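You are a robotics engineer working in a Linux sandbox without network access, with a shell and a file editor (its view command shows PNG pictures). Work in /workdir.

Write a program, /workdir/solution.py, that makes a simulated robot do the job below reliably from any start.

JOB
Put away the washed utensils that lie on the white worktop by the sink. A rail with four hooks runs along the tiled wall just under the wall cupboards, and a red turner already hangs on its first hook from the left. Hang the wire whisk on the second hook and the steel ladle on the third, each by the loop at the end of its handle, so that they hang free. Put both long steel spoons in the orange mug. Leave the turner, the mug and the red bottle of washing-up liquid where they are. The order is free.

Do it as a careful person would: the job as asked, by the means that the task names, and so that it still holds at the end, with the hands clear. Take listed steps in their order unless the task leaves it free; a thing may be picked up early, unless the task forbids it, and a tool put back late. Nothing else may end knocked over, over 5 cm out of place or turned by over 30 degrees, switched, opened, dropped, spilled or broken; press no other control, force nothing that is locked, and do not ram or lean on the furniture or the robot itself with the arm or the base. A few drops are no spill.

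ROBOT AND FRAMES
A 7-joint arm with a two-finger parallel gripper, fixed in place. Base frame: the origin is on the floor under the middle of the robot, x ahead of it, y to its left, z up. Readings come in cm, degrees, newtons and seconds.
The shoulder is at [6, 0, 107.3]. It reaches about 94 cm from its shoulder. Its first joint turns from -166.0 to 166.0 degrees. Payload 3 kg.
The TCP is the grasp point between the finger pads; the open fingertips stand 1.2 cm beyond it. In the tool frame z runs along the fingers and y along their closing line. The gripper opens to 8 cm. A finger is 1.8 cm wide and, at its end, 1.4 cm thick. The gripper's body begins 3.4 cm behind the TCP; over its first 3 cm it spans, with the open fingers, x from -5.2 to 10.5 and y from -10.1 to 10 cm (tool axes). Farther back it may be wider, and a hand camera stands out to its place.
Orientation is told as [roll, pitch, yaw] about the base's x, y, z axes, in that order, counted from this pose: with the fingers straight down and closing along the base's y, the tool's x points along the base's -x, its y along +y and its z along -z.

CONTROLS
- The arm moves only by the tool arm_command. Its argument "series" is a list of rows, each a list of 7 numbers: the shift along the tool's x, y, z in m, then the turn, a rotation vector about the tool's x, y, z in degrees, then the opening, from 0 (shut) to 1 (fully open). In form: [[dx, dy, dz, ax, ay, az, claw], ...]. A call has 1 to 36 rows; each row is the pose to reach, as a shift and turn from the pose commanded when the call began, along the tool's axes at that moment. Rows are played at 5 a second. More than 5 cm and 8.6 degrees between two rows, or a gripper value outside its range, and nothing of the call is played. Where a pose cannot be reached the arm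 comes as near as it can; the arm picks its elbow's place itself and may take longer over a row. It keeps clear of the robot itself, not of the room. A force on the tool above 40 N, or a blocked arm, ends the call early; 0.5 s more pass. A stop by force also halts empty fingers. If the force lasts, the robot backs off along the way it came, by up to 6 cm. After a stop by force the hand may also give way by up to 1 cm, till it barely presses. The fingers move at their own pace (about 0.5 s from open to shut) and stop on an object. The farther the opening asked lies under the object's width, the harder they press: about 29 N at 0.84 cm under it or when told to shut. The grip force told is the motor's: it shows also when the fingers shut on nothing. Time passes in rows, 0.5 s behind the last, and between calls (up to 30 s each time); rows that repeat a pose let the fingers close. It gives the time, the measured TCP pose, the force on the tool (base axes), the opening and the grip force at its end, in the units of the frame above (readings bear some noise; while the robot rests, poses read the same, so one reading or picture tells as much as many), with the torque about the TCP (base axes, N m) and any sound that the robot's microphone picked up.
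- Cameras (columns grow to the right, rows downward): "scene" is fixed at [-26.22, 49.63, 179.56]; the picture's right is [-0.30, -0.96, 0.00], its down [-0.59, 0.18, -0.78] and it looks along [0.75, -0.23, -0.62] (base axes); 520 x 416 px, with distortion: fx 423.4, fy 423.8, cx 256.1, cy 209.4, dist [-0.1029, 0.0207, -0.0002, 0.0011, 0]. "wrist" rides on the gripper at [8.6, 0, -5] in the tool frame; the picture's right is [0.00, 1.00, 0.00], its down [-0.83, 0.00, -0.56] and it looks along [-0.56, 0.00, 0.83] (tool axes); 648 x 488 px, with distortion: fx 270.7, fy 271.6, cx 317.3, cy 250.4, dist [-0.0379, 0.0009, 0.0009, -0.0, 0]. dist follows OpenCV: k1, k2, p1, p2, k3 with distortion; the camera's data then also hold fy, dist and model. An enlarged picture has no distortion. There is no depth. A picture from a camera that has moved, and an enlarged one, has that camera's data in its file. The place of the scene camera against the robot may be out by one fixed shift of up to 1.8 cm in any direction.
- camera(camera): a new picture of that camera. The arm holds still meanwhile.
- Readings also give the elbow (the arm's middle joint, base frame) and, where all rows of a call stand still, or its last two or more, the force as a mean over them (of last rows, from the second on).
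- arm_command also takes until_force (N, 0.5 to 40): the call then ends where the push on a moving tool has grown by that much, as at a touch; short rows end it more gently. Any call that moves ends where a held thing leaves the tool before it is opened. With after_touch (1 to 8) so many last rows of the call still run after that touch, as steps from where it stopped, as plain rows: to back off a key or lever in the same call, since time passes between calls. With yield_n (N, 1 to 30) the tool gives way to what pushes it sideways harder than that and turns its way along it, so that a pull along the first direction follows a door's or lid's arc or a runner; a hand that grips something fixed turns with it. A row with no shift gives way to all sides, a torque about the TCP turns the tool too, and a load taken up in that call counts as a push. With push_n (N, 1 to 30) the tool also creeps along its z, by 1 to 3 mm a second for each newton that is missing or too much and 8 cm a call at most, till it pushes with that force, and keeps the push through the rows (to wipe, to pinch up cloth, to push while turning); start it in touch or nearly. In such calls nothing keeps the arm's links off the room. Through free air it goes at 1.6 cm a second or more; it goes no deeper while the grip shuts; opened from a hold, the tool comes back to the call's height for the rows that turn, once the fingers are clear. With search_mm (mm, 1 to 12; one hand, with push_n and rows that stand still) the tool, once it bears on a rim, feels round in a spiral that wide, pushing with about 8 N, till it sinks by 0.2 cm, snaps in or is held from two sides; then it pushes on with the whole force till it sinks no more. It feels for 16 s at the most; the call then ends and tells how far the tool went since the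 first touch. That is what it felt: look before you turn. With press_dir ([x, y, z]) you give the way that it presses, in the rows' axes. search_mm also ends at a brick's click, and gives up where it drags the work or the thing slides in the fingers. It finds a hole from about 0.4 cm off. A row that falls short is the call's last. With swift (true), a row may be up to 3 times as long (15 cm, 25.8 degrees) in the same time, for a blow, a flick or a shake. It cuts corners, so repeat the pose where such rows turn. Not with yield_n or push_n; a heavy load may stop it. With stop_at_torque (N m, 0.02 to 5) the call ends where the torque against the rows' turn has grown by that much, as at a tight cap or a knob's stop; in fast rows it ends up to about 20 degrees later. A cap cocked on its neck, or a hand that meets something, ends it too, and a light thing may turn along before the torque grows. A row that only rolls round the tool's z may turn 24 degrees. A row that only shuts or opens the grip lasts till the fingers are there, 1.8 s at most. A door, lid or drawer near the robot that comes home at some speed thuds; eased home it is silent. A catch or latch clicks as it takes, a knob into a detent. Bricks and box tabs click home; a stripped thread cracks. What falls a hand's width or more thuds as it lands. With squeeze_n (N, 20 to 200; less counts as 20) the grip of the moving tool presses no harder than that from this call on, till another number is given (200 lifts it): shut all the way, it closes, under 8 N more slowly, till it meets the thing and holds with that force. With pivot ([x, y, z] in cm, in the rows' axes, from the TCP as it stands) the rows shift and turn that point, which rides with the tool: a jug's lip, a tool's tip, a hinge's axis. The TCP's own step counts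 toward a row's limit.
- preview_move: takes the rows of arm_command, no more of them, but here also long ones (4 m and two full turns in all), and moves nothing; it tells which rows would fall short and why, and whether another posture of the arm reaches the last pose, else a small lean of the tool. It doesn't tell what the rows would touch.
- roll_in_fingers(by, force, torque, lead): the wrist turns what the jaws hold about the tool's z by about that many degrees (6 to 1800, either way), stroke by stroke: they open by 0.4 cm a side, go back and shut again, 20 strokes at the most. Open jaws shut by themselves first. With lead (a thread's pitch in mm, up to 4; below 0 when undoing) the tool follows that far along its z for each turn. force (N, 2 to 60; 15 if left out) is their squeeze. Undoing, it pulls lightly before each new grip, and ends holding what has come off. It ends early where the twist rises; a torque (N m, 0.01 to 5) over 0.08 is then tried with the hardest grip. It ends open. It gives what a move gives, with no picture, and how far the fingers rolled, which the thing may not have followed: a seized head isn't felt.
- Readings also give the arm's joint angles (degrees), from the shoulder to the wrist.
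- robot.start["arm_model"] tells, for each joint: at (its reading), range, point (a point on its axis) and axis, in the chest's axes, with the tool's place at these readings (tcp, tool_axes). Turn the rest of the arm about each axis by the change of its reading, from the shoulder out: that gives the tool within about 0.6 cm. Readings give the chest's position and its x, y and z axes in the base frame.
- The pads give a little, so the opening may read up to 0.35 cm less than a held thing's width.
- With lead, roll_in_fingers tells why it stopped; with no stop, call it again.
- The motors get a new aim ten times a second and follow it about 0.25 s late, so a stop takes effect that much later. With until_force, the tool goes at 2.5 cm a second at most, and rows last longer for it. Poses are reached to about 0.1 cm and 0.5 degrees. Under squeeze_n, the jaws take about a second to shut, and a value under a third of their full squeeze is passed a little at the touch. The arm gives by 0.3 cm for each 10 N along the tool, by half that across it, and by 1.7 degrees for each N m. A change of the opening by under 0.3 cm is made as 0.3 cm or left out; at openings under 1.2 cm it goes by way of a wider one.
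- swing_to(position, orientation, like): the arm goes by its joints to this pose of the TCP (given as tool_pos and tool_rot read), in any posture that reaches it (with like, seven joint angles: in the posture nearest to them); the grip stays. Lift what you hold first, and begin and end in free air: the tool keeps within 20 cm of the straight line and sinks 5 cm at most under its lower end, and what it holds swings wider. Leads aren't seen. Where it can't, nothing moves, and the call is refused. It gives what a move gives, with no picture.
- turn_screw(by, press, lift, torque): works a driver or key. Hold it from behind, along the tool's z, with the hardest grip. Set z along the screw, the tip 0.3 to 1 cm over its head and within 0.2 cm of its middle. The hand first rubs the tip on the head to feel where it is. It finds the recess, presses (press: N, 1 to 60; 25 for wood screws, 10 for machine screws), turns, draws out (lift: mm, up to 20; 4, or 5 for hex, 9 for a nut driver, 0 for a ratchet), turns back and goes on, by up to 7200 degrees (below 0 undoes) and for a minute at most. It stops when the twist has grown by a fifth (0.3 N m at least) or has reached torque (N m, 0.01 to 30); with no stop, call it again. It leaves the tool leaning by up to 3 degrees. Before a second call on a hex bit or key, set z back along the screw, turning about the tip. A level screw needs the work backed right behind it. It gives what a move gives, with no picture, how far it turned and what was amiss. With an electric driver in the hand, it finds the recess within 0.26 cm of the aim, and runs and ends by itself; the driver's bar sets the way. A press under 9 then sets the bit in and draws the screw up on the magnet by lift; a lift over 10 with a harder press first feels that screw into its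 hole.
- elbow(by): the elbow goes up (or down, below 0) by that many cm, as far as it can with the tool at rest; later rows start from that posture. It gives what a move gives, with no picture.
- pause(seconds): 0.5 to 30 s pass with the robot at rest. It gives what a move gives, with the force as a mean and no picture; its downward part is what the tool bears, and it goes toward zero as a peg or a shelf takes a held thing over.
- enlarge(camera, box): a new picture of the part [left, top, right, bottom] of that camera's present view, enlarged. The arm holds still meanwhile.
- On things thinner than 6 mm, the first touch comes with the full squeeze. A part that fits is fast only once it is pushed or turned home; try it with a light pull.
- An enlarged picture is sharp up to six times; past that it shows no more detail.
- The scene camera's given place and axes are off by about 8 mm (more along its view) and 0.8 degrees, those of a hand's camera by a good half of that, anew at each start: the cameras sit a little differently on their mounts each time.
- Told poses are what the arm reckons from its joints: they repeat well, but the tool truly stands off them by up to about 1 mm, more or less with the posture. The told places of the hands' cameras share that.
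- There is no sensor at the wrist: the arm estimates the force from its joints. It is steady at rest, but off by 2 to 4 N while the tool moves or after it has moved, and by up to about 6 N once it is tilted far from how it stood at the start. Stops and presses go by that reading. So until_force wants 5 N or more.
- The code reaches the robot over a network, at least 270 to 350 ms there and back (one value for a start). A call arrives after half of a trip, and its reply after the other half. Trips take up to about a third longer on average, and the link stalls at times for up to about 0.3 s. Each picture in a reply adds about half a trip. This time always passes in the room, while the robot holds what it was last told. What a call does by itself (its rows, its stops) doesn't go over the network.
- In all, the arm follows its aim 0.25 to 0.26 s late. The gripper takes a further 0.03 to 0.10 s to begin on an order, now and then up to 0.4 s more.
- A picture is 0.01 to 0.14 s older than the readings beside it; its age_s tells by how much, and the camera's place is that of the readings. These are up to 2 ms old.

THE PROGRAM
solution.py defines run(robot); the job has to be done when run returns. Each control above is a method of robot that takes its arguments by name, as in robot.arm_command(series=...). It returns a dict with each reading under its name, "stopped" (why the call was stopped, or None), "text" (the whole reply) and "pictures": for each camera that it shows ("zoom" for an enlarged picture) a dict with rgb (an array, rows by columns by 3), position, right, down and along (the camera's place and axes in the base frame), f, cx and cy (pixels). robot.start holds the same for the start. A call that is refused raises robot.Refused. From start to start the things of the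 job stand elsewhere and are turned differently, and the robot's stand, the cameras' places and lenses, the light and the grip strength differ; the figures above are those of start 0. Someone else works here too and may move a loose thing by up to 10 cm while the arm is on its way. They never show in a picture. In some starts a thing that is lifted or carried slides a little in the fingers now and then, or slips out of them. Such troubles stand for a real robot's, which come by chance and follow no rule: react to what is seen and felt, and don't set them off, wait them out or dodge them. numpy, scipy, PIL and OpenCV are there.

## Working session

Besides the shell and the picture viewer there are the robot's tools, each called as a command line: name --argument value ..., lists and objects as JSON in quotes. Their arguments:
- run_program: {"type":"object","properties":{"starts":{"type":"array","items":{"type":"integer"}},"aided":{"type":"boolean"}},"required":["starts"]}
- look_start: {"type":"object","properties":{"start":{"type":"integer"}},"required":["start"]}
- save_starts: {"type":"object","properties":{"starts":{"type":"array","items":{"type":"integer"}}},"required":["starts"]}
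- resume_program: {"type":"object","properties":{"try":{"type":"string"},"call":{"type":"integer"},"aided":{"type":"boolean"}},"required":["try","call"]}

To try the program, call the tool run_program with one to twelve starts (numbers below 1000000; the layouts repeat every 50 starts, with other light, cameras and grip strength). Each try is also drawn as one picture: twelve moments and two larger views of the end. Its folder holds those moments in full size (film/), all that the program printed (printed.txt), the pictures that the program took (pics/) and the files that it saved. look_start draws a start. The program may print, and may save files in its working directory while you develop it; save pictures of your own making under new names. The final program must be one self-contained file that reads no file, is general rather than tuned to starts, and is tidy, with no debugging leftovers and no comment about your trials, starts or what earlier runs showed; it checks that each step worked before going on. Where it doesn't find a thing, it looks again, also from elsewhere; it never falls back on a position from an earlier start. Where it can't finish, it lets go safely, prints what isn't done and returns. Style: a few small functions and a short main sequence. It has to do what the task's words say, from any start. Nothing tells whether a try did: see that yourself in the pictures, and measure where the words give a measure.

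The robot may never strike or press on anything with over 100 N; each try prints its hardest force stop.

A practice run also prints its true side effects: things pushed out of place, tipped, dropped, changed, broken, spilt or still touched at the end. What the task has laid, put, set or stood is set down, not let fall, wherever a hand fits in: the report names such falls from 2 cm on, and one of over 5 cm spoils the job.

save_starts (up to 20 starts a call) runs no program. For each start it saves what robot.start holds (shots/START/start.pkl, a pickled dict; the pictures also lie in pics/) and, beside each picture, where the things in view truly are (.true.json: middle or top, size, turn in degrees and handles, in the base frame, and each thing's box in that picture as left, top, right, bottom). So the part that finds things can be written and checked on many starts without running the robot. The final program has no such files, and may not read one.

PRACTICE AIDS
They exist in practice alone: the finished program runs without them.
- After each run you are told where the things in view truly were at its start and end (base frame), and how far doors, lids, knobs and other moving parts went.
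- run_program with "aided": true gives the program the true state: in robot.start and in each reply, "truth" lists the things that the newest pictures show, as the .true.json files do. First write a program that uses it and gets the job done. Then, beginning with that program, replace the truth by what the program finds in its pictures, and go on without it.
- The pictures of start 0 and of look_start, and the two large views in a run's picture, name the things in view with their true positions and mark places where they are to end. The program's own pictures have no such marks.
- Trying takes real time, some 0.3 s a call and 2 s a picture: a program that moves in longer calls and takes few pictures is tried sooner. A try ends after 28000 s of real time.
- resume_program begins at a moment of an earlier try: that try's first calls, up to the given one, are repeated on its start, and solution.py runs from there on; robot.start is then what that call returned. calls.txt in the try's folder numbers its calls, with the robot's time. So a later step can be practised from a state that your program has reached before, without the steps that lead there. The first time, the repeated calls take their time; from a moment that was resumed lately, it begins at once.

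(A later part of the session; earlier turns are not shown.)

```bash
cd /workdir && cat src/h_pick.py
```

```text
# ---------------------------------------------------------------- picking up and laying down

FINGERTIPS = np.array(list(itertools.product((-0.9, 0.9), (-1, 1), [1.2])))


def grip(along, slant, roll=0.0, height=0.0, swivel=0.0):
    """The tool's pose on a handle, so far from its end, with the camera on the end's side."""
    return pose((-along, 0, height)) @ turn(Z, swivel) @ turn(X, 180 + roll) @ turn(Y, slant)


def grips(kind, place):
    """Ways to take a thing that lies in this pose, with their costs.  The ladle must be held where it balances."""
    if kind is WHISK:
        roll = roll_of(place)
        return [(abs(along - 9) + abs(lean - roll - 5) / 5 - slant / 10, grip(along, slant, lean - roll))
                for along in (8, 9) for slant in (18, 26) for lean in range(-15, 16, 6)]
    if kind is LADLE:
        return [(cost + abs(swivel) / 5, grip(along, slant, 0, 0.87, swivel))
                for cost, (along, slant) in enumerate(((17.5, -3), (16.8, 0), (17.5, -9))) for swivel in (-8, 0, 8)]
    return [(abs(along - 5) / 3 + abs(swivel) / 10 - slant / 10, grip(along, slant - 1.2, 0, 0, swivel))
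            for along in (2, 3, 4, 5, 6) for slant in (-3, -9) for swivel in (-15, 0, 15)]


def on_top(tool, kind):
    """The pose, raised till the fingertips just clear the worktop; for a flat spoon they press on it lightly."""
    lowest = carry(tool, FINGERTIPS * (1, kind.opening / 2 + 1.3, 1))[:, 2].min()
    return pose(max(0, WORKTOP + (-0.13 if kind is SPOON else 0.08) - lowest) * Z) @ tool


def overlooking(tool, place):
    """A pose above a grip from which the camera sees the handle up to its end."""
    return back(tool, 12) @ pose(max(0, between(tool, place)[0, 3] - 6) * X)


def plan_grip(arm, name, place):
    """The handiest grip on a thing, as a pose on the thing, and the posture from which to come down to it."""
    kind = KINDS[name]
    place = level(place) @ LADLE.rests[0] if kind is LADLE else place
    costs, tools = zip(*[(cost, on_top(place @ hold, kind)) for cost, hold in grips(kind, place)])
    with arm.allowing(name):
        order = arm.ranked(tools, costs, kind.opening)
        ways = [[overlooking(tools[k], place), back(tools[k], 4), tools[k], pose(13 * Z) @ tools[k]] for k in order]
        number, joints = arm.plan(ways, kind.opening)
    return between(place, tools[order[number]]), joints


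def can_grip(arm, name, place):
    with contextlib.suppress(Failed):
        return bool(plan_grip(arm, name, place))


def align_end(view, place, guess):
    """A spoon's pose, slid along the handle to where its end shows, or to where that was guessed if it is out of view."""
    along, slides = unit(place[:3, 0] * (1, 1, 0)), np.linspace(-4, 4, 321)
    poses = np.array([pose(along * (slide + along @ (guess - place)[:3, 3])) @ place for slide in slides])
    return poses[np.argmax(match([view], SPOON.outline[SPOON.outline[:, 0] == 0], poses, 1.1) - 0.1 * np.abs(slides))]


def look_closely(arm, name, place, again=False):
    """Where a thing lies now, as seen from here, after a guess.  Looking again, from nearer, only tells how far aside."""
    kind = KINDS[name]
    spread, rests = ((0, 0.4, 0, 0, 0, 0.4), kind.rests[:1]) if again else (1, kind.rests)
    view = arm.look(carry(place, kind.outline[:, :3]), 0.8 if again else 2)
    if arm.holding:
        view.hide(carry_balls(arm.tool @ arm.held, KINDS[arm.holding].balls))
    view = view.in_colour() if kind is MUG else view
    found, _ = likeliest(settle(view, kind, level(place) @ rest, spread) for rest in rests)
    score = match([view], kind.outline, found[None], 1.1, slack=2)[0] / max(view.shows(carry(found, kind.outline[:, :3])), 0.25)
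    note("close", name, score, as_six(between(place, found)), roll_of(found), view.index)
    if score < 0.5:
        raise Failed(f"the {name} is no longer where it was seen")
    if kind is SPOON:
        found = align_end(view, found, place)
        note("end", between(place, found)[0, 3], view.shows(carry(found, [1.5 * X])))
    arm.clutter[name] = carry_balls(found, kind.balls)
    return found @ turn(X, roll_of(place)) if kind is WHISK else found


def find_loop(arm, place):
    """The whisk's pose with its loop in the x-z plane, from a look at the loop from each side."""
    views = []
    for side in (-1, 1):
        look_down(arm, place[:3, 3], 20, carry(place, (-3, side * 11, 0)) * (1, 1, 0) - place[:3, 3] * (1, 1, 0))
        place = look_closely(arm, "whisk", place)
        views.append(arm.look(carry(place, [(0.5, 0, 0), (-3, 0, 0)]), 1.5))
    place = fit(views, WHISK_LOOP, place, (0.2, 0.15, 0.15, 20, 0.5, 1), 2, tries=2)[0]
    place, score = likeliest(fit(views, WHISK_LOOP, place @ turn(X, roll), (0.1, 0.05, 0.05, 10, 0.3, 0.5), 1.5, tries=1) for roll in range(0, 180, 36))
    note("loop", score, place[:3, 3], roll_of(place), view_ids(views))
    if score < 0.3:
        raise Failed("the whisk's loop can't be made out")
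    return place @ turn(X, 180 * (place[2, 2] < 0))


def check_grip(arm, name):
    if abs(arm.width - KINDS[name].width) > 0.4:
        raise Failed(f"the {name} is not between the fingers")


def loop_shift(view, held):
    """How far along the handle the held whisk's loop has slid, and how clearly it shows, edge on, as a short bar."""
    grid = flat_grid(((-3, -0.26), (3, 0.27)), 0.17, 0.02)
    edges = np.minimum(np.abs(view.sample(view.slopes(1.2)[..., 0], carry(held, grid))).max(1), 1) - 0.5
    edges *= view.sample(view.mask, carry(held, grid)).min(1)
    scores = np.correlate(edges, np.repeat([-1, 1, -1], (22, 53, 22)), "same") / 48
    best = np.argmax(scores - 0.05 * np.abs(grid[:, 0, 0]))
    return grid[best, 0, 0] + 0.02, scores[best]


def see_held(arm):
    """Bring the held thing's pose up to date."""
    name, held, kind = arm.holding, arm.held, KINDS[arm.holding]
    check_grip(arm, name)
    view = arm.look(carry(arm.tool @ held, [*kind.shown[:, :3], *[X] * (kind is WHISK)]), 1).in_hand()
    facing = held @ turn(X, np.degrees(np.arctan(held[1, 2] / held[1, 1])))
    pinch = facing @ pose(np.linalg.inv(facing)[:3, 3])
    found, score = fit([view], moved(between(pinch, facing), kind.shown), pinch, kind.play, 1.2, flipped=1, toll=0.01)
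    held = found @ between(pinch, held)
    note("held", name, score, as_six(between(pinch, found)), arm.width, view.index)
    if kind is WHISK:
        shift, score = loop_shift(view, found @ between(pinch, facing))
        held = held @ pose(shift * X)
        note("bar", shift, score)
    if score < 0.3:
        raise Failed(f"the {name} has shifted in the fingers")
    take_hold(arm, name, held)


def take_hold(arm, name, held):
    balls = KINDS[name].balls
    arm.holding, arm.held, arm.load = name, held, carry_balls(held, balls[balls[:, 0] < -5])


def right_ladle(arm, place):
    """Roll the ladle back onto its handle: the shut fingertips press on the upper edge of that and draw it aside."""
    side = np.sign(roll_of(place))
    ridge, aside = place @ pose((-9, side * 0.69, 0.97)), 0.5 * side + 2.3 * np.radians(roll_of(place))
    path = [(0, -0.3 * side, ridge[2, 3] + 8), (0, -0.3 * side, max(ridge[2, 3] - 1.5, WORKTOP + 1)), (0, aside - 0.3 * side, WORKTOP + 1.7)]
    ways = [[level(ridge) @ pose(point) @ grip(0, -4, swivel=swivel) @ pose(-1.2 * Z) for point in path] for swivel in (0, -15, 15, -30, 30)]
    with arm.allowing("ladle"):
        number, joints = arm.plan(ways, 0, 12)
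    arm.travel(joints)
    arm.move(openings=(0, 0))
    arm.move(ways[number][1], step=0.25, until_force=7)
    note("touched", arm.reading["ft_force"], arm.reading["stopped"], carry(arm.tool, 1.2 * Z)[2] - ridge[2, 3])
    arm.move(pose(aside * level(place)[:3, 1]) @ arm.aim, step=0.12, push_n=12)
    note("righted", arm.reading["ft_force"], arm.reading["stopped"], (arm.tool - ways[number][-1])[:3, 3])
    arm.move(pose(Z) @ arm.aim, step=0.2)
    arm.move(back(arm.aim, 11), openings=[8])
    return level(place) @ pose(0.6 * aside * Y) @ LADLE.rests[0]


def come_over(arm, name, place):
    """Bring the hand over a thing; gives where that lies now, and the grip as a pose on it."""
    for _ in range(4):
        hold, joints = plan_grip(arm, name, place)
        arm.travel(joints)
        place = look_closely(arm, name, place)
        if name != "ladle" or abs(roll_of(place)) < 15:
            return place, hold
        place = right_ladle(arm, place)
    raise Failed("the ladle will not lie on its handle")


def close_on(arm, name, place):
    """Shut the fingers on a thing that lies on the worktop; gives its pose in the tool's frame."""
    kind = KINDS[name]
    place, hold = come_over(arm, name, place)
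    arm.opening = kind.opening
    arm.approach(back(on_top(place @ hold, kind), 4))
    place = look_closely(arm, name, place, again=True)
    tool = on_top(place @ hold, kind)
    arm.move(*[back(tool, distance) for distance in (4, 0.6, 0.4, 0.3, 0.2, 0.1, 0)], step=0.7, until_force=10)
    note("down", as_six(between(tool, arm.tool)), arm.reading["ft_force"], arm.reading["stopped"])
    if np.linalg.norm(between(tool, arm.tool)[:3, 3]) > 0.5:
        raise Failed(f"the fingers met something on their way to the {name}")
    arm.move(openings=(0, 0, 0))
    note("grip", arm.width, arm.reading["grip_force"])
    check_grip(arm, name)
    held = between(arm.tool, place)
    held = turn(Z, -heading(held[:3, 0])) @ held
    held[1, 3] = 0
    return held


def pick(arm, name, place):
    """Lift a thing off the worktop."""
    if name == "whisk":
        place = find_loop(arm, place)
    take_hold(arm, name, close_on(arm, name, place))
    del arm.clutter[name]
    arm.move(pose(2 * Z) @ arm.aim, step=0.7)
    arm.move(pose(11 * Z) @ arm.aim, step=2)
    see_held(arm)


def lay_down(arm):
    """Lay the held thing on a free part of the worktop; the whisk with its loop as upright as the hand can turn it."""
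    name, kind = arm.holding, KINDS[arm.holding]
    options = [(np.hypot(x + 35, y + 26) / 10 + abs(yaw) / 90 + abs(roll) / 6,
                pose((x, y, 0)) @ turn(Z, yaw) @ pose(13 * X) @ kind.rests[0] @ turn(X, roll))
               for x in range(-45, -24, 5) for y in range(-56, -13, 6) for yaw in (0, 90, -90, 180)
               for roll in (range(-90, 90, 6) if kind is WHISK else [0])]
    costs, places = zip(*[(cost, place) for cost, place in options if on_worktop(carry(place, kind.balls[:, :3]), 4)])
    tools = [on_top(arm.tool_for(place), kind) for place in places]
    costs = costs + 8 * np.exp(-arm.gap(placed(np.array(places), kind.balls), FURNITURE[2:]) / 3)
    order = [k for k in arm.ranked(tools, costs, kind.opening) if tools[k][2, 2] < -0.5]
    number, joints = arm.plan([[pose(13 * Z) @ tools[k], tools[k]] for k in order], kind.opening, 11)
    note("lay down", name, as_six(places[order[number]]))
    arm.travel(joints)
    arm.move(tools[order[number]], step=0.4, until_force=12)
    arm.clutter[name] = carry_balls(places[order[number]], kind.balls)
    arm.release([kind.opening] * 3, 11)


def free_hand(arm):
    """Lay down what the hand may hold, or else draw it clear of things."""
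    arm.move(openings=[arm.opening] * 2)
    if arm.holding and arm.width > 0.12:
        lay_down(arm)
    elif arm.opening < 8:
        arm.holding, arm.load = None, NO_BALLS
        rooms = arm.hand_room(np.array([back(arm.aim, distance) for distance in range(9)]))
        arm.release([min(8, arm.width + 1.2)] * 2, np.minimum(rooms, 3).argmax() if arm.aim[2, 3] > OVER_THINGS else 9)
```

```bash
cd /workdir && cat src/d_view.py src/e_kitchen.py src/f_things.py src/g_survey.py
```

```text
# ---------------------------------------------------------------- seeing

def camera_pose(picture):
    axes = np.column_stack([picture[k] for k in ("right", "down", "along")])
    return pose(picture["position"], Rotation.from_matrix(axes).as_matrix())


class View:
    """A picture from the hand camera, without distortion and with the hand itself masked out."""

    def __init__(self, arm, picture):
        self.arm, self.told, self.tool, self.cache = arm, camera_pose(picture), arm.measured(), {}
        self.riding = False
        self.focal = np.array([picture["f"], picture.get("fy", picture["f"])])
        self.centre = np.array([picture["cx"], picture["cy"]])
        self.rgb = np.ascontiguousarray(picture["rgb"])
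        if "dist" in picture:
            K = np.r_[np.c_[np.diag(self.focal), self.centre], [Z]]
            self.rgb = cv2.undistort(self.rgb, K, np.array(picture["dist"], float))
        self.shade = np.log(self.rgb.mean(2, dtype=np.float32) + 12)
        self.mask = np.ones(self.shade.shape, np.uint8)
        self.hide(carry_balls(arm.tool, ball_row((2.5, -9, -4.4, 1.15), (2.5, 9, -4.4, 1.15), 37)))
        self.with_fingers = self.mask
        self.hide(carry_balls(arm.tool, finger_balls(arm.width)))

    @property
    def pose(self):
        return (np.linalg.inv(self.tool) if self.riding else self.arm.base) @ self.told @ self.arm.mount

    def in_hand(self):
        """The same view in the tool's frame, for the fingers and what they hold."""
        twin = copy.copy(self)
        twin.riding, twin.mask, twin.cache = True, self.with_fingers, {}
        return twin

    def in_colour(self):
        """The same view with orange for dark."""
        twin, logs = copy.copy(self), np.log(self.rgb.astype(np.float32) + 12)
        twin.shade, twin.cache = (logs[..., 2] - logs[..., 0]) / 2, {}
        return twin

    def hide(self, balls):
        """Leave out what these balls cover."""
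        self.mask, self.cache = self.mask.copy(), {}
        for pixel, depth, radius in zip(*self.project(balls[:, :3]), balls[:, 3]):
            if depth > 1:
                cv2.circle(self.mask, tuple(pixel.astype(int)), int((radius + 0.5) * self.focal[0] / depth), 0, -1)

    def project(self, points):
        """Pixels and depths of points."""
        seen = carry(np.linalg.inv(self.pose), points)
        return self.focal * seen[..., :2] / np.maximum(seen[..., 2:], 0.01) + self.centre, seen[..., 2]

    def sample(self, image, points):
        """What an image that goes with this view holds at a 2-D array of points; 0 out of view."""
        pixels = np.clip(self.project(points)[0], -9, 9999).astype(np.float32)
        return cv2.remap(image, pixels, None, cv2.INTER_LINEAR)

    def shows(self, points):
        """The share of the points that are in view."""
        return self.sample(self.mask, np.reshape(points, (1, -1, 3))).mean()

    def slopes(self, blur):
        """The gradient of the brightness less its soft part, which shadows make, measured against the contrast nearby."""
        if blur not in self.cache:
            sharp = self.shade - ndimage.gaussian_filter(self.shade, 2.5 * blur)
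            slope = np.dstack([ndimage.gaussian_filter(sharp, blur, order) for order in ((0, 1), (1, 0))]) * blur * 1.5
            nearby = np.sqrt(ndimage.gaussian_filter((slope ** 2).sum(2), 3 * blur))
            self.cache[blur] = slope * (self.mask / (nearby + 0.012))[..., None]
        return self.cache[blur]

    def flat_slopes(self, grid):
        """The direction of the brightness's gradient on a level grid."""
        slope = np.dstack([ndimage.gaussian_filter(self.sample(self.shade, grid), 0.8, order) for order in ((1, 0), (0, 1))])
        return slope * cv2.erode(self.sample(self.mask, grid), np.ones((5, 5)))[..., None] / (np.linalg.norm(slope, axis=2, keepdims=True) + 0.025)

    def edge_fit(self, outline, poses, blur, flipped, slack):
        """How well each point of an outline lies on an edge, give or take so many blurs, for each of n poses: n x points.

        A row of an outline is a point on a rod's axis, the rod's direction, its radius, whose sign picks the side,
        and the face of a flat part that it borders, for the sides change places when that is seen from behind.
        The thing should be darker than its ground; the reverse counts by the factor 'flipped'."""
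        seen = (np.linalg.inv(self.pose) @ poses).astype(np.float32)
        axes, outline = seen[:, :3, :3].transpose(0, 2, 1), outline.astype(np.float32)
        points = outline[:, :3] @ axes + seen[:, None, :3, 3]
        across = np.cross(outline[:, 3:6] @ axes, points)
        across /= np.linalg.norm(across, axis=2, keepdims=True) + 1e-6
        across[(outline[:, 7:] @ axes * points).sum(2) > 0] *= -1
        points += across * outline[:, 6:7]
        pixels = self.focal * points[..., :2] / np.maximum(points[..., 2:], 0.01) + self.centre
        outward = across[..., :2] * np.sign(outline[:, 6:7]) / (np.linalg.norm(across[..., :2], axis=2, keepdims=True) + 1e-6)
        pixels, best = np.clip(pixels, -999, 9999).astype(np.float32), -9
        for k in np.linspace(-slack, slack, 2 * int(np.ceil(slack / 2)) + 1).tolist():
            slope = cv2.remap(self.slopes(blur), pixels + k * blur * outward, None, cv2.INTER_LINEAR)
            rise = slope[..., 0] * outward[..., 0] + slope[..., 1] * outward[..., 1]
            skew = np.abs(slope[..., 0] * outward[..., 1] - slope[..., 1] * outward[..., 0])
            best = np.maximum(best, (np.maximum(rise, -flipped * rise) - skew) * (1 - (k / (slack + 2)) ** 2))
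        return best


def edge(*corners, spacing=0.4):
    """The outline of an edge through the corners, with the darker side on its right as seen from above."""
    return rod(*[(*corner, 1e-4) for corner in corners], spacing=spacing, sides=(1,))


def rod(*corners, spacing=0.4, sides=(1, -1), face=(0, 0, 0)):
    """The outline of a round rod through the corners (x, y, z, radius)."""
    corners = np.array(corners, float)
    run = np.r_[0, np.cumsum(np.linalg.norm(np.diff(corners[:, :3], axis=0), axis=1))]
    knots = np.linspace(0, run[-1], int(run[-1] / spacing) + 2)
    line = np.column_stack([np.interp(knots, run, column) for column in corners.T])
    middle, direction = (line[1:] + line[:-1]) / 2, unit(np.diff(line[:, :3], axis=0))
    return np.vstack([np.c_[middle[:, :3], direction, side * middle[:, 3], np.tile(face, (len(middle), 1))] for side in sides])


def moved(T, outline):
    return np.c_[carry(T, outline[:, :3]), outline[:, 3:6] @ T[:3, :3].T, outline[:, 6], outline[:, 7:] @ T[:3, :3].T]


def arc(radius_x, radius_y, first=360, last=0, count=17):
    angles = np.radians(np.linspace(first, last, count))
    return np.c_[radius_x * np.cos(angles), radius_y * np.sin(angles), np.zeros(count)]


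def match(views, outline, poses, blur, flipped=0.5, slack=0):
    return np.mean([view.edge_fit(outline, poses, blur, flipped, slack).mean(1) for view in views], 0)


def likeliest(found):
    """Of pairs of a pose and a score, that with the highest score."""
    return max(found, key=lambda one: one[1])


def nudges(sixes):
    poses = np.tile(np.eye(4), (len(sixes), 1, 1))
    poses[:, :3, 3], poses[:, :3, :3] = sixes[:, :3], Rotation.from_rotvec(sixes[:, 3:], degrees=True).as_matrix()
    return poses


def fit(views, outline, start, spread, blur=1.1, flipped=0.5, tries=4, toll=0.002):
    """The pose near the start at which an outline matches best, and how well.

    It is sought within a spread along and about the start's axes; to go that far along one costs the toll."""
    spread, found = np.asarray(spread, float), []
    pixels = [views[0].project(carry(start @ T, outline[::5, :3]))[0] for T in nudges(RANDOM.normal(0, spread, (20, 6)))]
    widest = np.clip(2 * np.median(np.linalg.norm(np.std(pixels, 0), axis=1)) / blur, 2, 16)
    for attempt in range(tries):
        mean, scatter = RANDOM.normal(0, 0.5 * (attempt > 0), 6), np.eye(6)
        for slack in [*np.geomspace(widest, 2, int(np.log2(widest)))[attempt % 2:], 0]:
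            for _ in range(6):
                draws = np.vstack([mean, RANDOM.multivariate_normal(mean, scatter, 120)])
                scores = match(views, outline, start @ nudges(draws * spread), blur, flipped, slack) - (draws ** 2 * toll).sum(1)
                elite = draws[np.argsort(-scores)[:15]]
                scatter = 0.15 * scatter + (elite - mean).T @ (elite - mean) / len(elite)
                mean = elite.mean(0)
            scatter = 4 * scatter + 0.002 * np.eye(6)
        found.append((start @ nudge(elite[0] * spread), scores.max()))
    return likeliest(found)


def flat_grid(corners, height, cell):
    xs, ys = (np.arange(low, high, cell) for low, high in zip(*corners))
    return np.stack(np.meshgrid(xs, ys, [height], indexing="ij"), -1)[:, :, 0]


def search(slopes, grid, outline, yaws, count):
    """The likeliest poses of a flat outline, given the slopes of the brightness on a level grid."""
    cell = grid[1, 0, 0] - grid[0, 0, 0]
    reach = int(np.linalg.norm(outline[:, :2], axis=1).max() / cell + np.abs(outline[:, 6]).max() / cell) + 2
    best, best_yaw = np.zeros(grid.shape[:2]), np.zeros(grid.shape[:2])
    for yaw in yaws:
        turned = moved(turn(Z, yaw), outline)
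        outward = np.cross(Z, turned[:, 3:6])
        cells = ((turned[:, :3] + outward * outline[:, 6:7]) / cell).round().astype(int) + reach
        stencil = np.zeros((2 * reach + 1, 2 * reach + 1, 3), np.float32)
        stencil[cells[:, 0], cells[:, 1]] = outward * np.sign(outline[:, 6:7])
        scores = sum(cv2.filter2D(slopes[..., k], -1, stencil[..., k], borderType=cv2.BORDER_CONSTANT) for k in (0, 1))
        scores /= np.count_nonzero(stencil.any(2))
        best_yaw[scores > best] = yaw
        best = np.maximum(best, scores)
    found = []
    for _ in range(count):
        j, i = cv2.minMaxLoc(best)[3]
        found.append(pose(grid[i, j]) @ turn(Z, best_yaw[i, j]))
        cv2.circle(best, (j, i), 8, 0, -1)
    return found


# ---------------------------------------------------------------- the camera's seat and the kitchen's place

PAD = np.array([(0.865, 4.15, 0.92), (0.865, 4.92, 0.92), (0.865, 4.94, -0.6), (0.865, 4.83, -0.6), (-0.865, 4.83, -0.6), (-0.865, 4, -0.6)])
PADS_OUTLINE = np.vstack([edge(*PAD, spacing=0.06), edge(*PAD[::-1] * (1, -1, 1), spacing=0.06)])
KITCHEN_OUTLINE = np.vstack([
    edge((FRONT, 60, WORKTOP), (FRONT, RIGHT_END, WORKTOP), (-26, RIGHT_END, WORKTOP), spacing=2),
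    edge(*[(SINK[i], SINK[j], WORKTOP + 0.1) for i, j in ((1, 2), (0, 2), (0, 3), (1, 3))], spacing=1.5),
    edge((-24.2, -67, WORKTOP), (-24.2, -45, WORKTOP), spacing=1.5),
    edge((-37, -86, WORKTOP), (-37, -74, WORKTOP), spacing=1.5)])


def calibrate(arm, views):
    """Find how the hand camera truly sits, from where it sees the pads of the open fingers."""
    along = pose(axes=arm.lens[:3, :3])
    pads, _ = fit([view.in_hand() for view in views], moved(np.linalg.inv(along), PADS_OUTLINE), along, (0.35, 0.35, 0.5, 0, 0, 0.6), flipped=0)
    arm.mount = arm.mount @ between(arm.lens, along @ between(pads, arm.lens))


def find_kitchen(view):
    """The likeliest poses of the kitchen in the robot's frame, by the edges of the worktop and of the sink."""
    grid = flat_grid(((-20, -130), (130, 130)), WORKTOP, 1)
    middle = pose((-45, -20, WORKTOP))
    guesses = search(view.flat_slopes(grid), grid, moved(np.linalg.inv(middle), KITCHEN_OUTLINE), np.arange(-60, 150, 1.5), 6)
    return [refine_kitchen([view], guess @ np.linalg.inv(middle)) for guess in guesses]


def refine_kitchen(views, guess):
    middle = pose((-45, -20, 0))
    outline = moved(np.linalg.inv(middle), KITCHEN_OUTLINE)
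    return fit(views, outline, guess @ middle, (0.8, 0.8, 0, 0, 0, 0.8), flipped=0, tries=1)[0] @ np.linalg.inv(middle)



# ---------------------------------------------------------------- the things

class Kind:
    """A kind of thing.  Its origin is at the end of its handle, and its x axis points out of that end."""

    def __init__(self, outline, balls, rests, width=0.0, shown=None, play=None):
        self.outline, self.balls = np.vstack(outline), np.vstack(balls)
        self.rests = [pose((WORKTOP + height) * Z) @ turn(Y, pitch) @ turn(X, roll) for height, pitch, roll in rests]  # the usual one first
        self.width, self.opening = width, width + 1.8  # where it is gripped
        self.shown, self.play = shown, play            # the outline that shows in the hand, and the slips that it can tell


def strip(*corners, spacing=0.4, rim=1e-4):
    """The outline of a flat strip, given the corners of its left edge with x growing."""
    left = np.array([(x, y - rim, z, rim) for x, y, z in corners])
    return np.vstack([rod(*side, spacing=spacing, sides=(1,), face=Z) for side in (left, left[::-1] * (1, -1, 1, 1))])


WHISK = Kind([rod((-11.3, 0, 0, 1.03), (-1, 0, 0, 1.03)), edge((-0.8, 0.9, 0), (-0.8, -0.9, 0), spacing=0.15),
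              rod((-26.3, 0, 0, 2.35), (-24, 0, 0, 2.75), (-22, 0, 0, 2.55), (-20, 0, 0, 2.1), (-16, 0, 0, 1.15), (-12, 0, 0, 0.6), spacing=0.6)],
             [ball_row((-3, 0, 0, 1.1), (-16, 0, 0, 1.1), 8), ball_row((-19, 0, 0, 2), (-25, 0, 0, 3.2), 4)],
             [(0.98, 4.1, 0)], width=2.08, shown=rod((-5, 0, 0, 1.04), (-1.1, 0, 0, 1.04), spacing=0.1), play=(0, 0.15, 0, 0, 0, 0.4))
WHISK_LOOP = np.vstack([rod((-0.6, 0, -0.43, 0.1), *np.c_[carry(turn(X, 90), arc(0.5, 0.5, -90, 90, 9)), np.full(9, 0.1)], (-0.6, 0, 0.43, 0.1), spacing=0.06),
                        rod((-6, 0, 0, 1.04), (-1.1, 0, 0, 1.04), spacing=0.12)])
LADLE_STRIP = [(-16, 0.55, 0.87), (-15, 0.565, 0.87), (-13, 0.6, 0.87), (-11, 0.645, 0.87), (-9.3, 0.688, 0.87)]
LADLE_ROLLED = np.array([(1.6, -4.3, 30), (1.55, -1.3, 54), (1.2, 5, 84), (1.3, 11.6, 115), (1.3, 16.8, 150)])
LADLE_BOWL = np.array([-26, 0, 5.3])
LADLE = Kind([strip((-22, 0.5, 1.1), (-17.4, 0.53, 0.9), *LADLE_STRIP, (-5, 0.83, 0.87), (-2.4, 0.96, 0.87), (0.3, 1.02, 0.87), rim=0.1),
              moved(pose((-25.3, 0, 5.5)) @ turn(Y, 86), rod(*np.c_[arc(4, 4, count=33), np.full(33, 0.05)], spacing=0.5, sides=(1,), face=Z)),
              rod((-27.8, 0, 5.2, 3.7), (-25.5, 0, 5.5, 4.1), spacing=0.3)],
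             [ball_row((-3, 0, 0.9, 1), (-24, 0, 1.2, 1), 12), carry_balls(pose((-27, 0, 5.3)) @ turn(Y, 82), np.c_[arc(2.3, 2.3, count=7), np.full(7, 2.3)])],
             [(1.6, -5.3, 0), (1, 19, 180), *LADLE_ROLLED, *LADLE_ROLLED * (1, 1, -1)],
             width=1.14, shown=strip(*LADLE_STRIP, spacing=0.1), play=(0, 0.2, 0.4, 0, 7, 0.7))
SPOON_BOWL = moved(pose((-18.35, 0, 0)), edge(*arc(2.58, 1.98, 345, 15), spacing=0.3))
SPOON = Kind([strip((-15.8, 0.29, 0), (0, 0.46, 0), spacing=0.5), SPOON_BOWL, edge((0, 0.46, 0), (0, -0.46, 0), spacing=0.15)],
             [ball_row((-0.4, 0, 0, 0.5), (-15.4, 0, 0, 0.5), 16), np.c_[arc(1.8, 1.2, count=9) - (18.35, 0, 0), np.full(9, 0.8)]],
             [(0.3, 1.2, 0)], width=0.82, play=(0.5, 0.2, 0.15, 0, 3, 0.8),
             shown=np.vstack([strip((-15.8, 0.29, 0), (0, 0.46, 0), spacing=0.5), SPOON_BOWL, edge((0, 0.46, 0), (0, -0.46, 0), spacing=0.06)]))
MUG_HANDLE = np.array([(4.2, 0, -1.5, 0.55), (6.4, 0, -1.5, 0.55), (7.3, 0, -2.6, 0.55), (7.2, 0, -5, 0.55), (6, 0, -6.6, 0.55), (4.2, 0, -7, 0.55)])
MUG = Kind([rod(*np.c_[arc(3.88, 3.88, count=49), np.full(49, 0.18)], spacing=0.2), rod((0, 0, -8, 3.9), (0, 0, -0.5, 4)), rod(*MUG_HANDLE, spacing=0.25)],
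           [np.c_[arc(3.3, 3.3, count=13) - (0, 0, z), np.full(13, 1)] for z in (0.8, 2.8, 4.8, 6.8)] + [MUG_HANDLE + (0, 0, 0, 0.4)],
           [(9.3, 0, 0)])
SINK_BOX = [(SINK[0], SINK[2], 0), (SINK[1], SINK[3], 99)]
WORK_AREA = ((FRONT - 12, RIGHT_END - 6), (WALL - 1, 0))


def on_worktop(points, margin):
    balls = np.c_[points, np.full(len(points), margin)]
    return points[:, 0].min() > FRONT + margin and points[:, 1].min() > RIGHT_END + margin and gap_to_boxes(balls, np.array([SINK_BOX])) > 0


def may_lie(kind, place):
    """Whether the worktop bears a thing in this pose, with nothing in its way."""
    balls = carry_balls(place, kind.balls)
    return on_worktop(np.average(balls[:, :3], 0, balls[:, 3])[None], 0.1) and gap_to_boxes(balls, FURNITURE[2:]) > -2


def level(place):
    """The frame on the floor under a thing, with its heading."""
    return pose(place[:3, 3] * (1, 1, 0)) @ turn(Z, heading(place[:3, 0]))


def roll_of(place):
    """By how much a thing is rolled about its handle."""
    return np.degrees(np.arctan2(place[2, 1], place[2, 2]))


def settle(view, kind, guess, spread=1.0, tries=4):
    """The pose near the guess in which a thing lies on the worktop, and how well it matches there."""
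    middle = level(guess) @ pose(kind.outline[:, :3].mean(0) * (1, 1, 0) + WORKTOP * Z)
    found, score = fit([view], moved(between(middle, guess), kind.outline), middle, np.multiply((0.8, 0.4, 0, 0, 0, 2.5), spread), tries=tries)
    return found @ between(middle, guess), score


def likeness(views, kind, place):
    """How well a thing in this pose agrees with the views; the weakest quarter of its outline counts most."""
    outline = kind.outline
    shown = sum(view.sample(view.mask, carry(place, outline[None, :, :3]))[0].astype(float) for view in views)
    scores = sum(view.edge_fit(outline, place[None], 1.1, 0.5, 1)[0] for view in views) / np.maximum(shown, 1)
    left = outline[:, 1] + outline[:, 3] * outline[:, 6] > 0
    quarters = 2 * left + (outline[:, 0] > np.median(outline[:, 0]))
    return (scores.mean() + min(scores[quarters == k].mean() for k in range(4))) / 2


def bare_grid(height):
    """A level grid at a height over the worktop, and which of its cells are clear of its edges and of the furniture."""
    grid = flat_grid(WORK_AREA, WORKTOP, 0.35)
    bare = gap_to_boxes(np.dstack([grid, np.ones(grid.shape[:2])])[:, :, None], np.r_[FURNITURE[2:], [SINK_BOX]]) > 0
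    return grid + height * Z, bare & (np.abs(grid[..., 0] - FRONT) > 1) & (grid[..., 1] > RIGHT_END + 1)


def sightings(views, kind):
    """Poses in which a thing of this kind may lie on the worktop, each with how well it matches."""
    grid, bare = bare_grid(np.median(carry(kind.rests[0], kind.outline[:, :3])[:, 2]) - WORKTOP)
    for view in views:
        for guess in search(view.flat_slopes(grid) * bare[..., None], grid, kind.outline, range(0, 360, 3), 3):
            place = settle(view, kind, level(guess) @ kind.rests[0], 0.6, 1)[0]
            yield place, likeness(views, kind, place)


def dark_patches(views):
    """The three darkest patches of the size of the ladle's bowl: the points under them, and how dark they are."""
    grid, bare = bare_grid(4.3)
    shown = np.array([view.sample(view.mask, grid) * bare * (grid[..., 0] > FRONT) for view in views])
    shades = [ndimage.gaussian_filter(view.sample(view.shade, grid), 0.7) for view in views]
    dark = np.clip([2 * cv2.morphologyEx(shade, cv2.MORPH_BLACKHAT, np.ones((33, 33))) - 0.6 for shade in shades], 0, 1)
    patches = ndimage.gaussian_filter((shown * dark).sum(0) / np.maximum(shown.sum(0), 1), 6)
    for _ in range(3):
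        _, darkness, _, (j, i) = cv2.minMaxLoc(patches)
        cv2.circle(patches, (j, i), 16, 0, -1)
        yield grid[i, j] * (1, 1, 0), darkness


def ladle_sightings(views):
    """The ladle may have rolled on its bowl, so that is sought first, and then the handle all round it."""
    around = np.array([[turn(Z, yaw) @ pose(-carry(rest, LADLE_BOWL) * (1, 1, 0)) @ rest for yaw in np.arange(0, 360, 1.5)] for rest in LADLE.rests])
    for patch, darkness in dark_patches(views):
        poses = pose(patch) @ around
        scores = np.array([match(views, LADLE.outline, row, 1.1, slack=4) for row in poses])
        for k, view in itertools.product(np.argsort(-scores.max(1))[:4], views):
            place = settle(view, LADLE, poses[k, scores[k].argmax()], 0.6, 1)[0]
            astray = np.linalg.norm((carry(place, LADLE_BOWL) - patch)[:2])
            yield place, (scores[k].max() + likeness(views, LADLE, place)) / 2 - 0.03 * astray ** 2 + 0.4 * (darkness - 0.5)


def spot(views, kind):
    """The pose in which a thing of this kind most likely lies on the worktop, and how well it matches."""
    found = ladle_sightings(views) if kind is LADLE else sightings(views, kind)
    return likeliest((place, score * may_lie(kind, place)) for place, score in found)


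# ---------------------------------------------------------------- taking stock

KINDS = {"mug": MUG, "ladle": LADLE, "first spoon": SPOON, "second spoon": SPOON, "whisk": WHISK}
SURVEYS = [[(-22, -16, -12, 3), (-38, -24, -12, 3), (-38, -48, -12, 3), (-44, -68, -8, 3)],       # spots, and how far aside to look from
           [(-16, -12, -20, -8), (-18, -32, -16, 8), (-42, -18, 0, -8), (-42, -42, 0, 10), (-42, -62, -14, 12)]]


def get_bearings(arm):
    """Find the kitchen, turning the hand on the spot until one pose of it matches far better than any other."""
    views, guesses = [], []
    for swivel in (0, -70, -70, 210):
        if swivel:
            arm.swing(arm.joints, np.clip(arm.joints + swivel * np.eye(7)[6], LOWEST, HIGHEST))
        views.append(arm.look())
        calibrate(arm, views)
        guesses += find_kitchen(views[-1])
        scores = len(views) * match(views, KITCHEN_OUTLINE, np.array(guesses), 1.1, 0, 2)
        kitchen = guesses[scores.argmax()]
        rivals = [score for guess, score in zip(guesses, scores) if np.linalg.norm(guess - kitchen) > 8]
        note("kitchen", scores.max(), max([0.3, *rivals]), as_six(kitchen))
        if scores.max() > max([0.3, *rivals]) + 0.2:
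            break
    if scores.max() < 0.5:
        raise Failed("the worktop is not in view")
    arm.base = np.linalg.inv(kitchen)


def look_down(arm, spot, height, aside=0 * X):
    """Go where the camera looks down at a spot on the worktop, from as nearly above it as the arm can."""
    spot = np.r_[spot[:2], WORKTOP]
    home = unit(np.r_[(carry(arm.base, SHOULDER) - spot)[:2], 0])
    arm.face(spot, [spot + aside + back * home + (height - back / 4) * Z for back in range(0, 40, 5)])


def survey(arm, stowed, stations):
    """Look over the whole worktop, and give the poses of what lies there."""
    views = []
    for station in stations:
        look_down(arm, station, 42, (*station[2:], 0))
        views.append(arm.look())
    calibrate(arm, views)
    arm.base = np.linalg.inv(refine_kitchen(views, np.eye(4))) @ arm.base
    places, due = {}, [name for name in KINDS if name not in stowed]
    for least, names in ((0.6, due), (0.4, due), (0.55, [name for name in stowed if KINDS[name] is SPOON])):
        for name in [name for name in names if name not in places]:  # the clearest first, lest one be taken for another
            kind = KINDS[name]
            place, score = spot([view.in_colour() for view in views] if kind is MUG else views, kind)
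            note("spot", name, score, place[:2, 3], heading(place[:3, 0]))
            if score > least:
                places[name], arm.clutter[name] = place, carry_balls(place, kind.balls)
                for view in views:
                    view.hide(arm.clutter[name])
    return places
```

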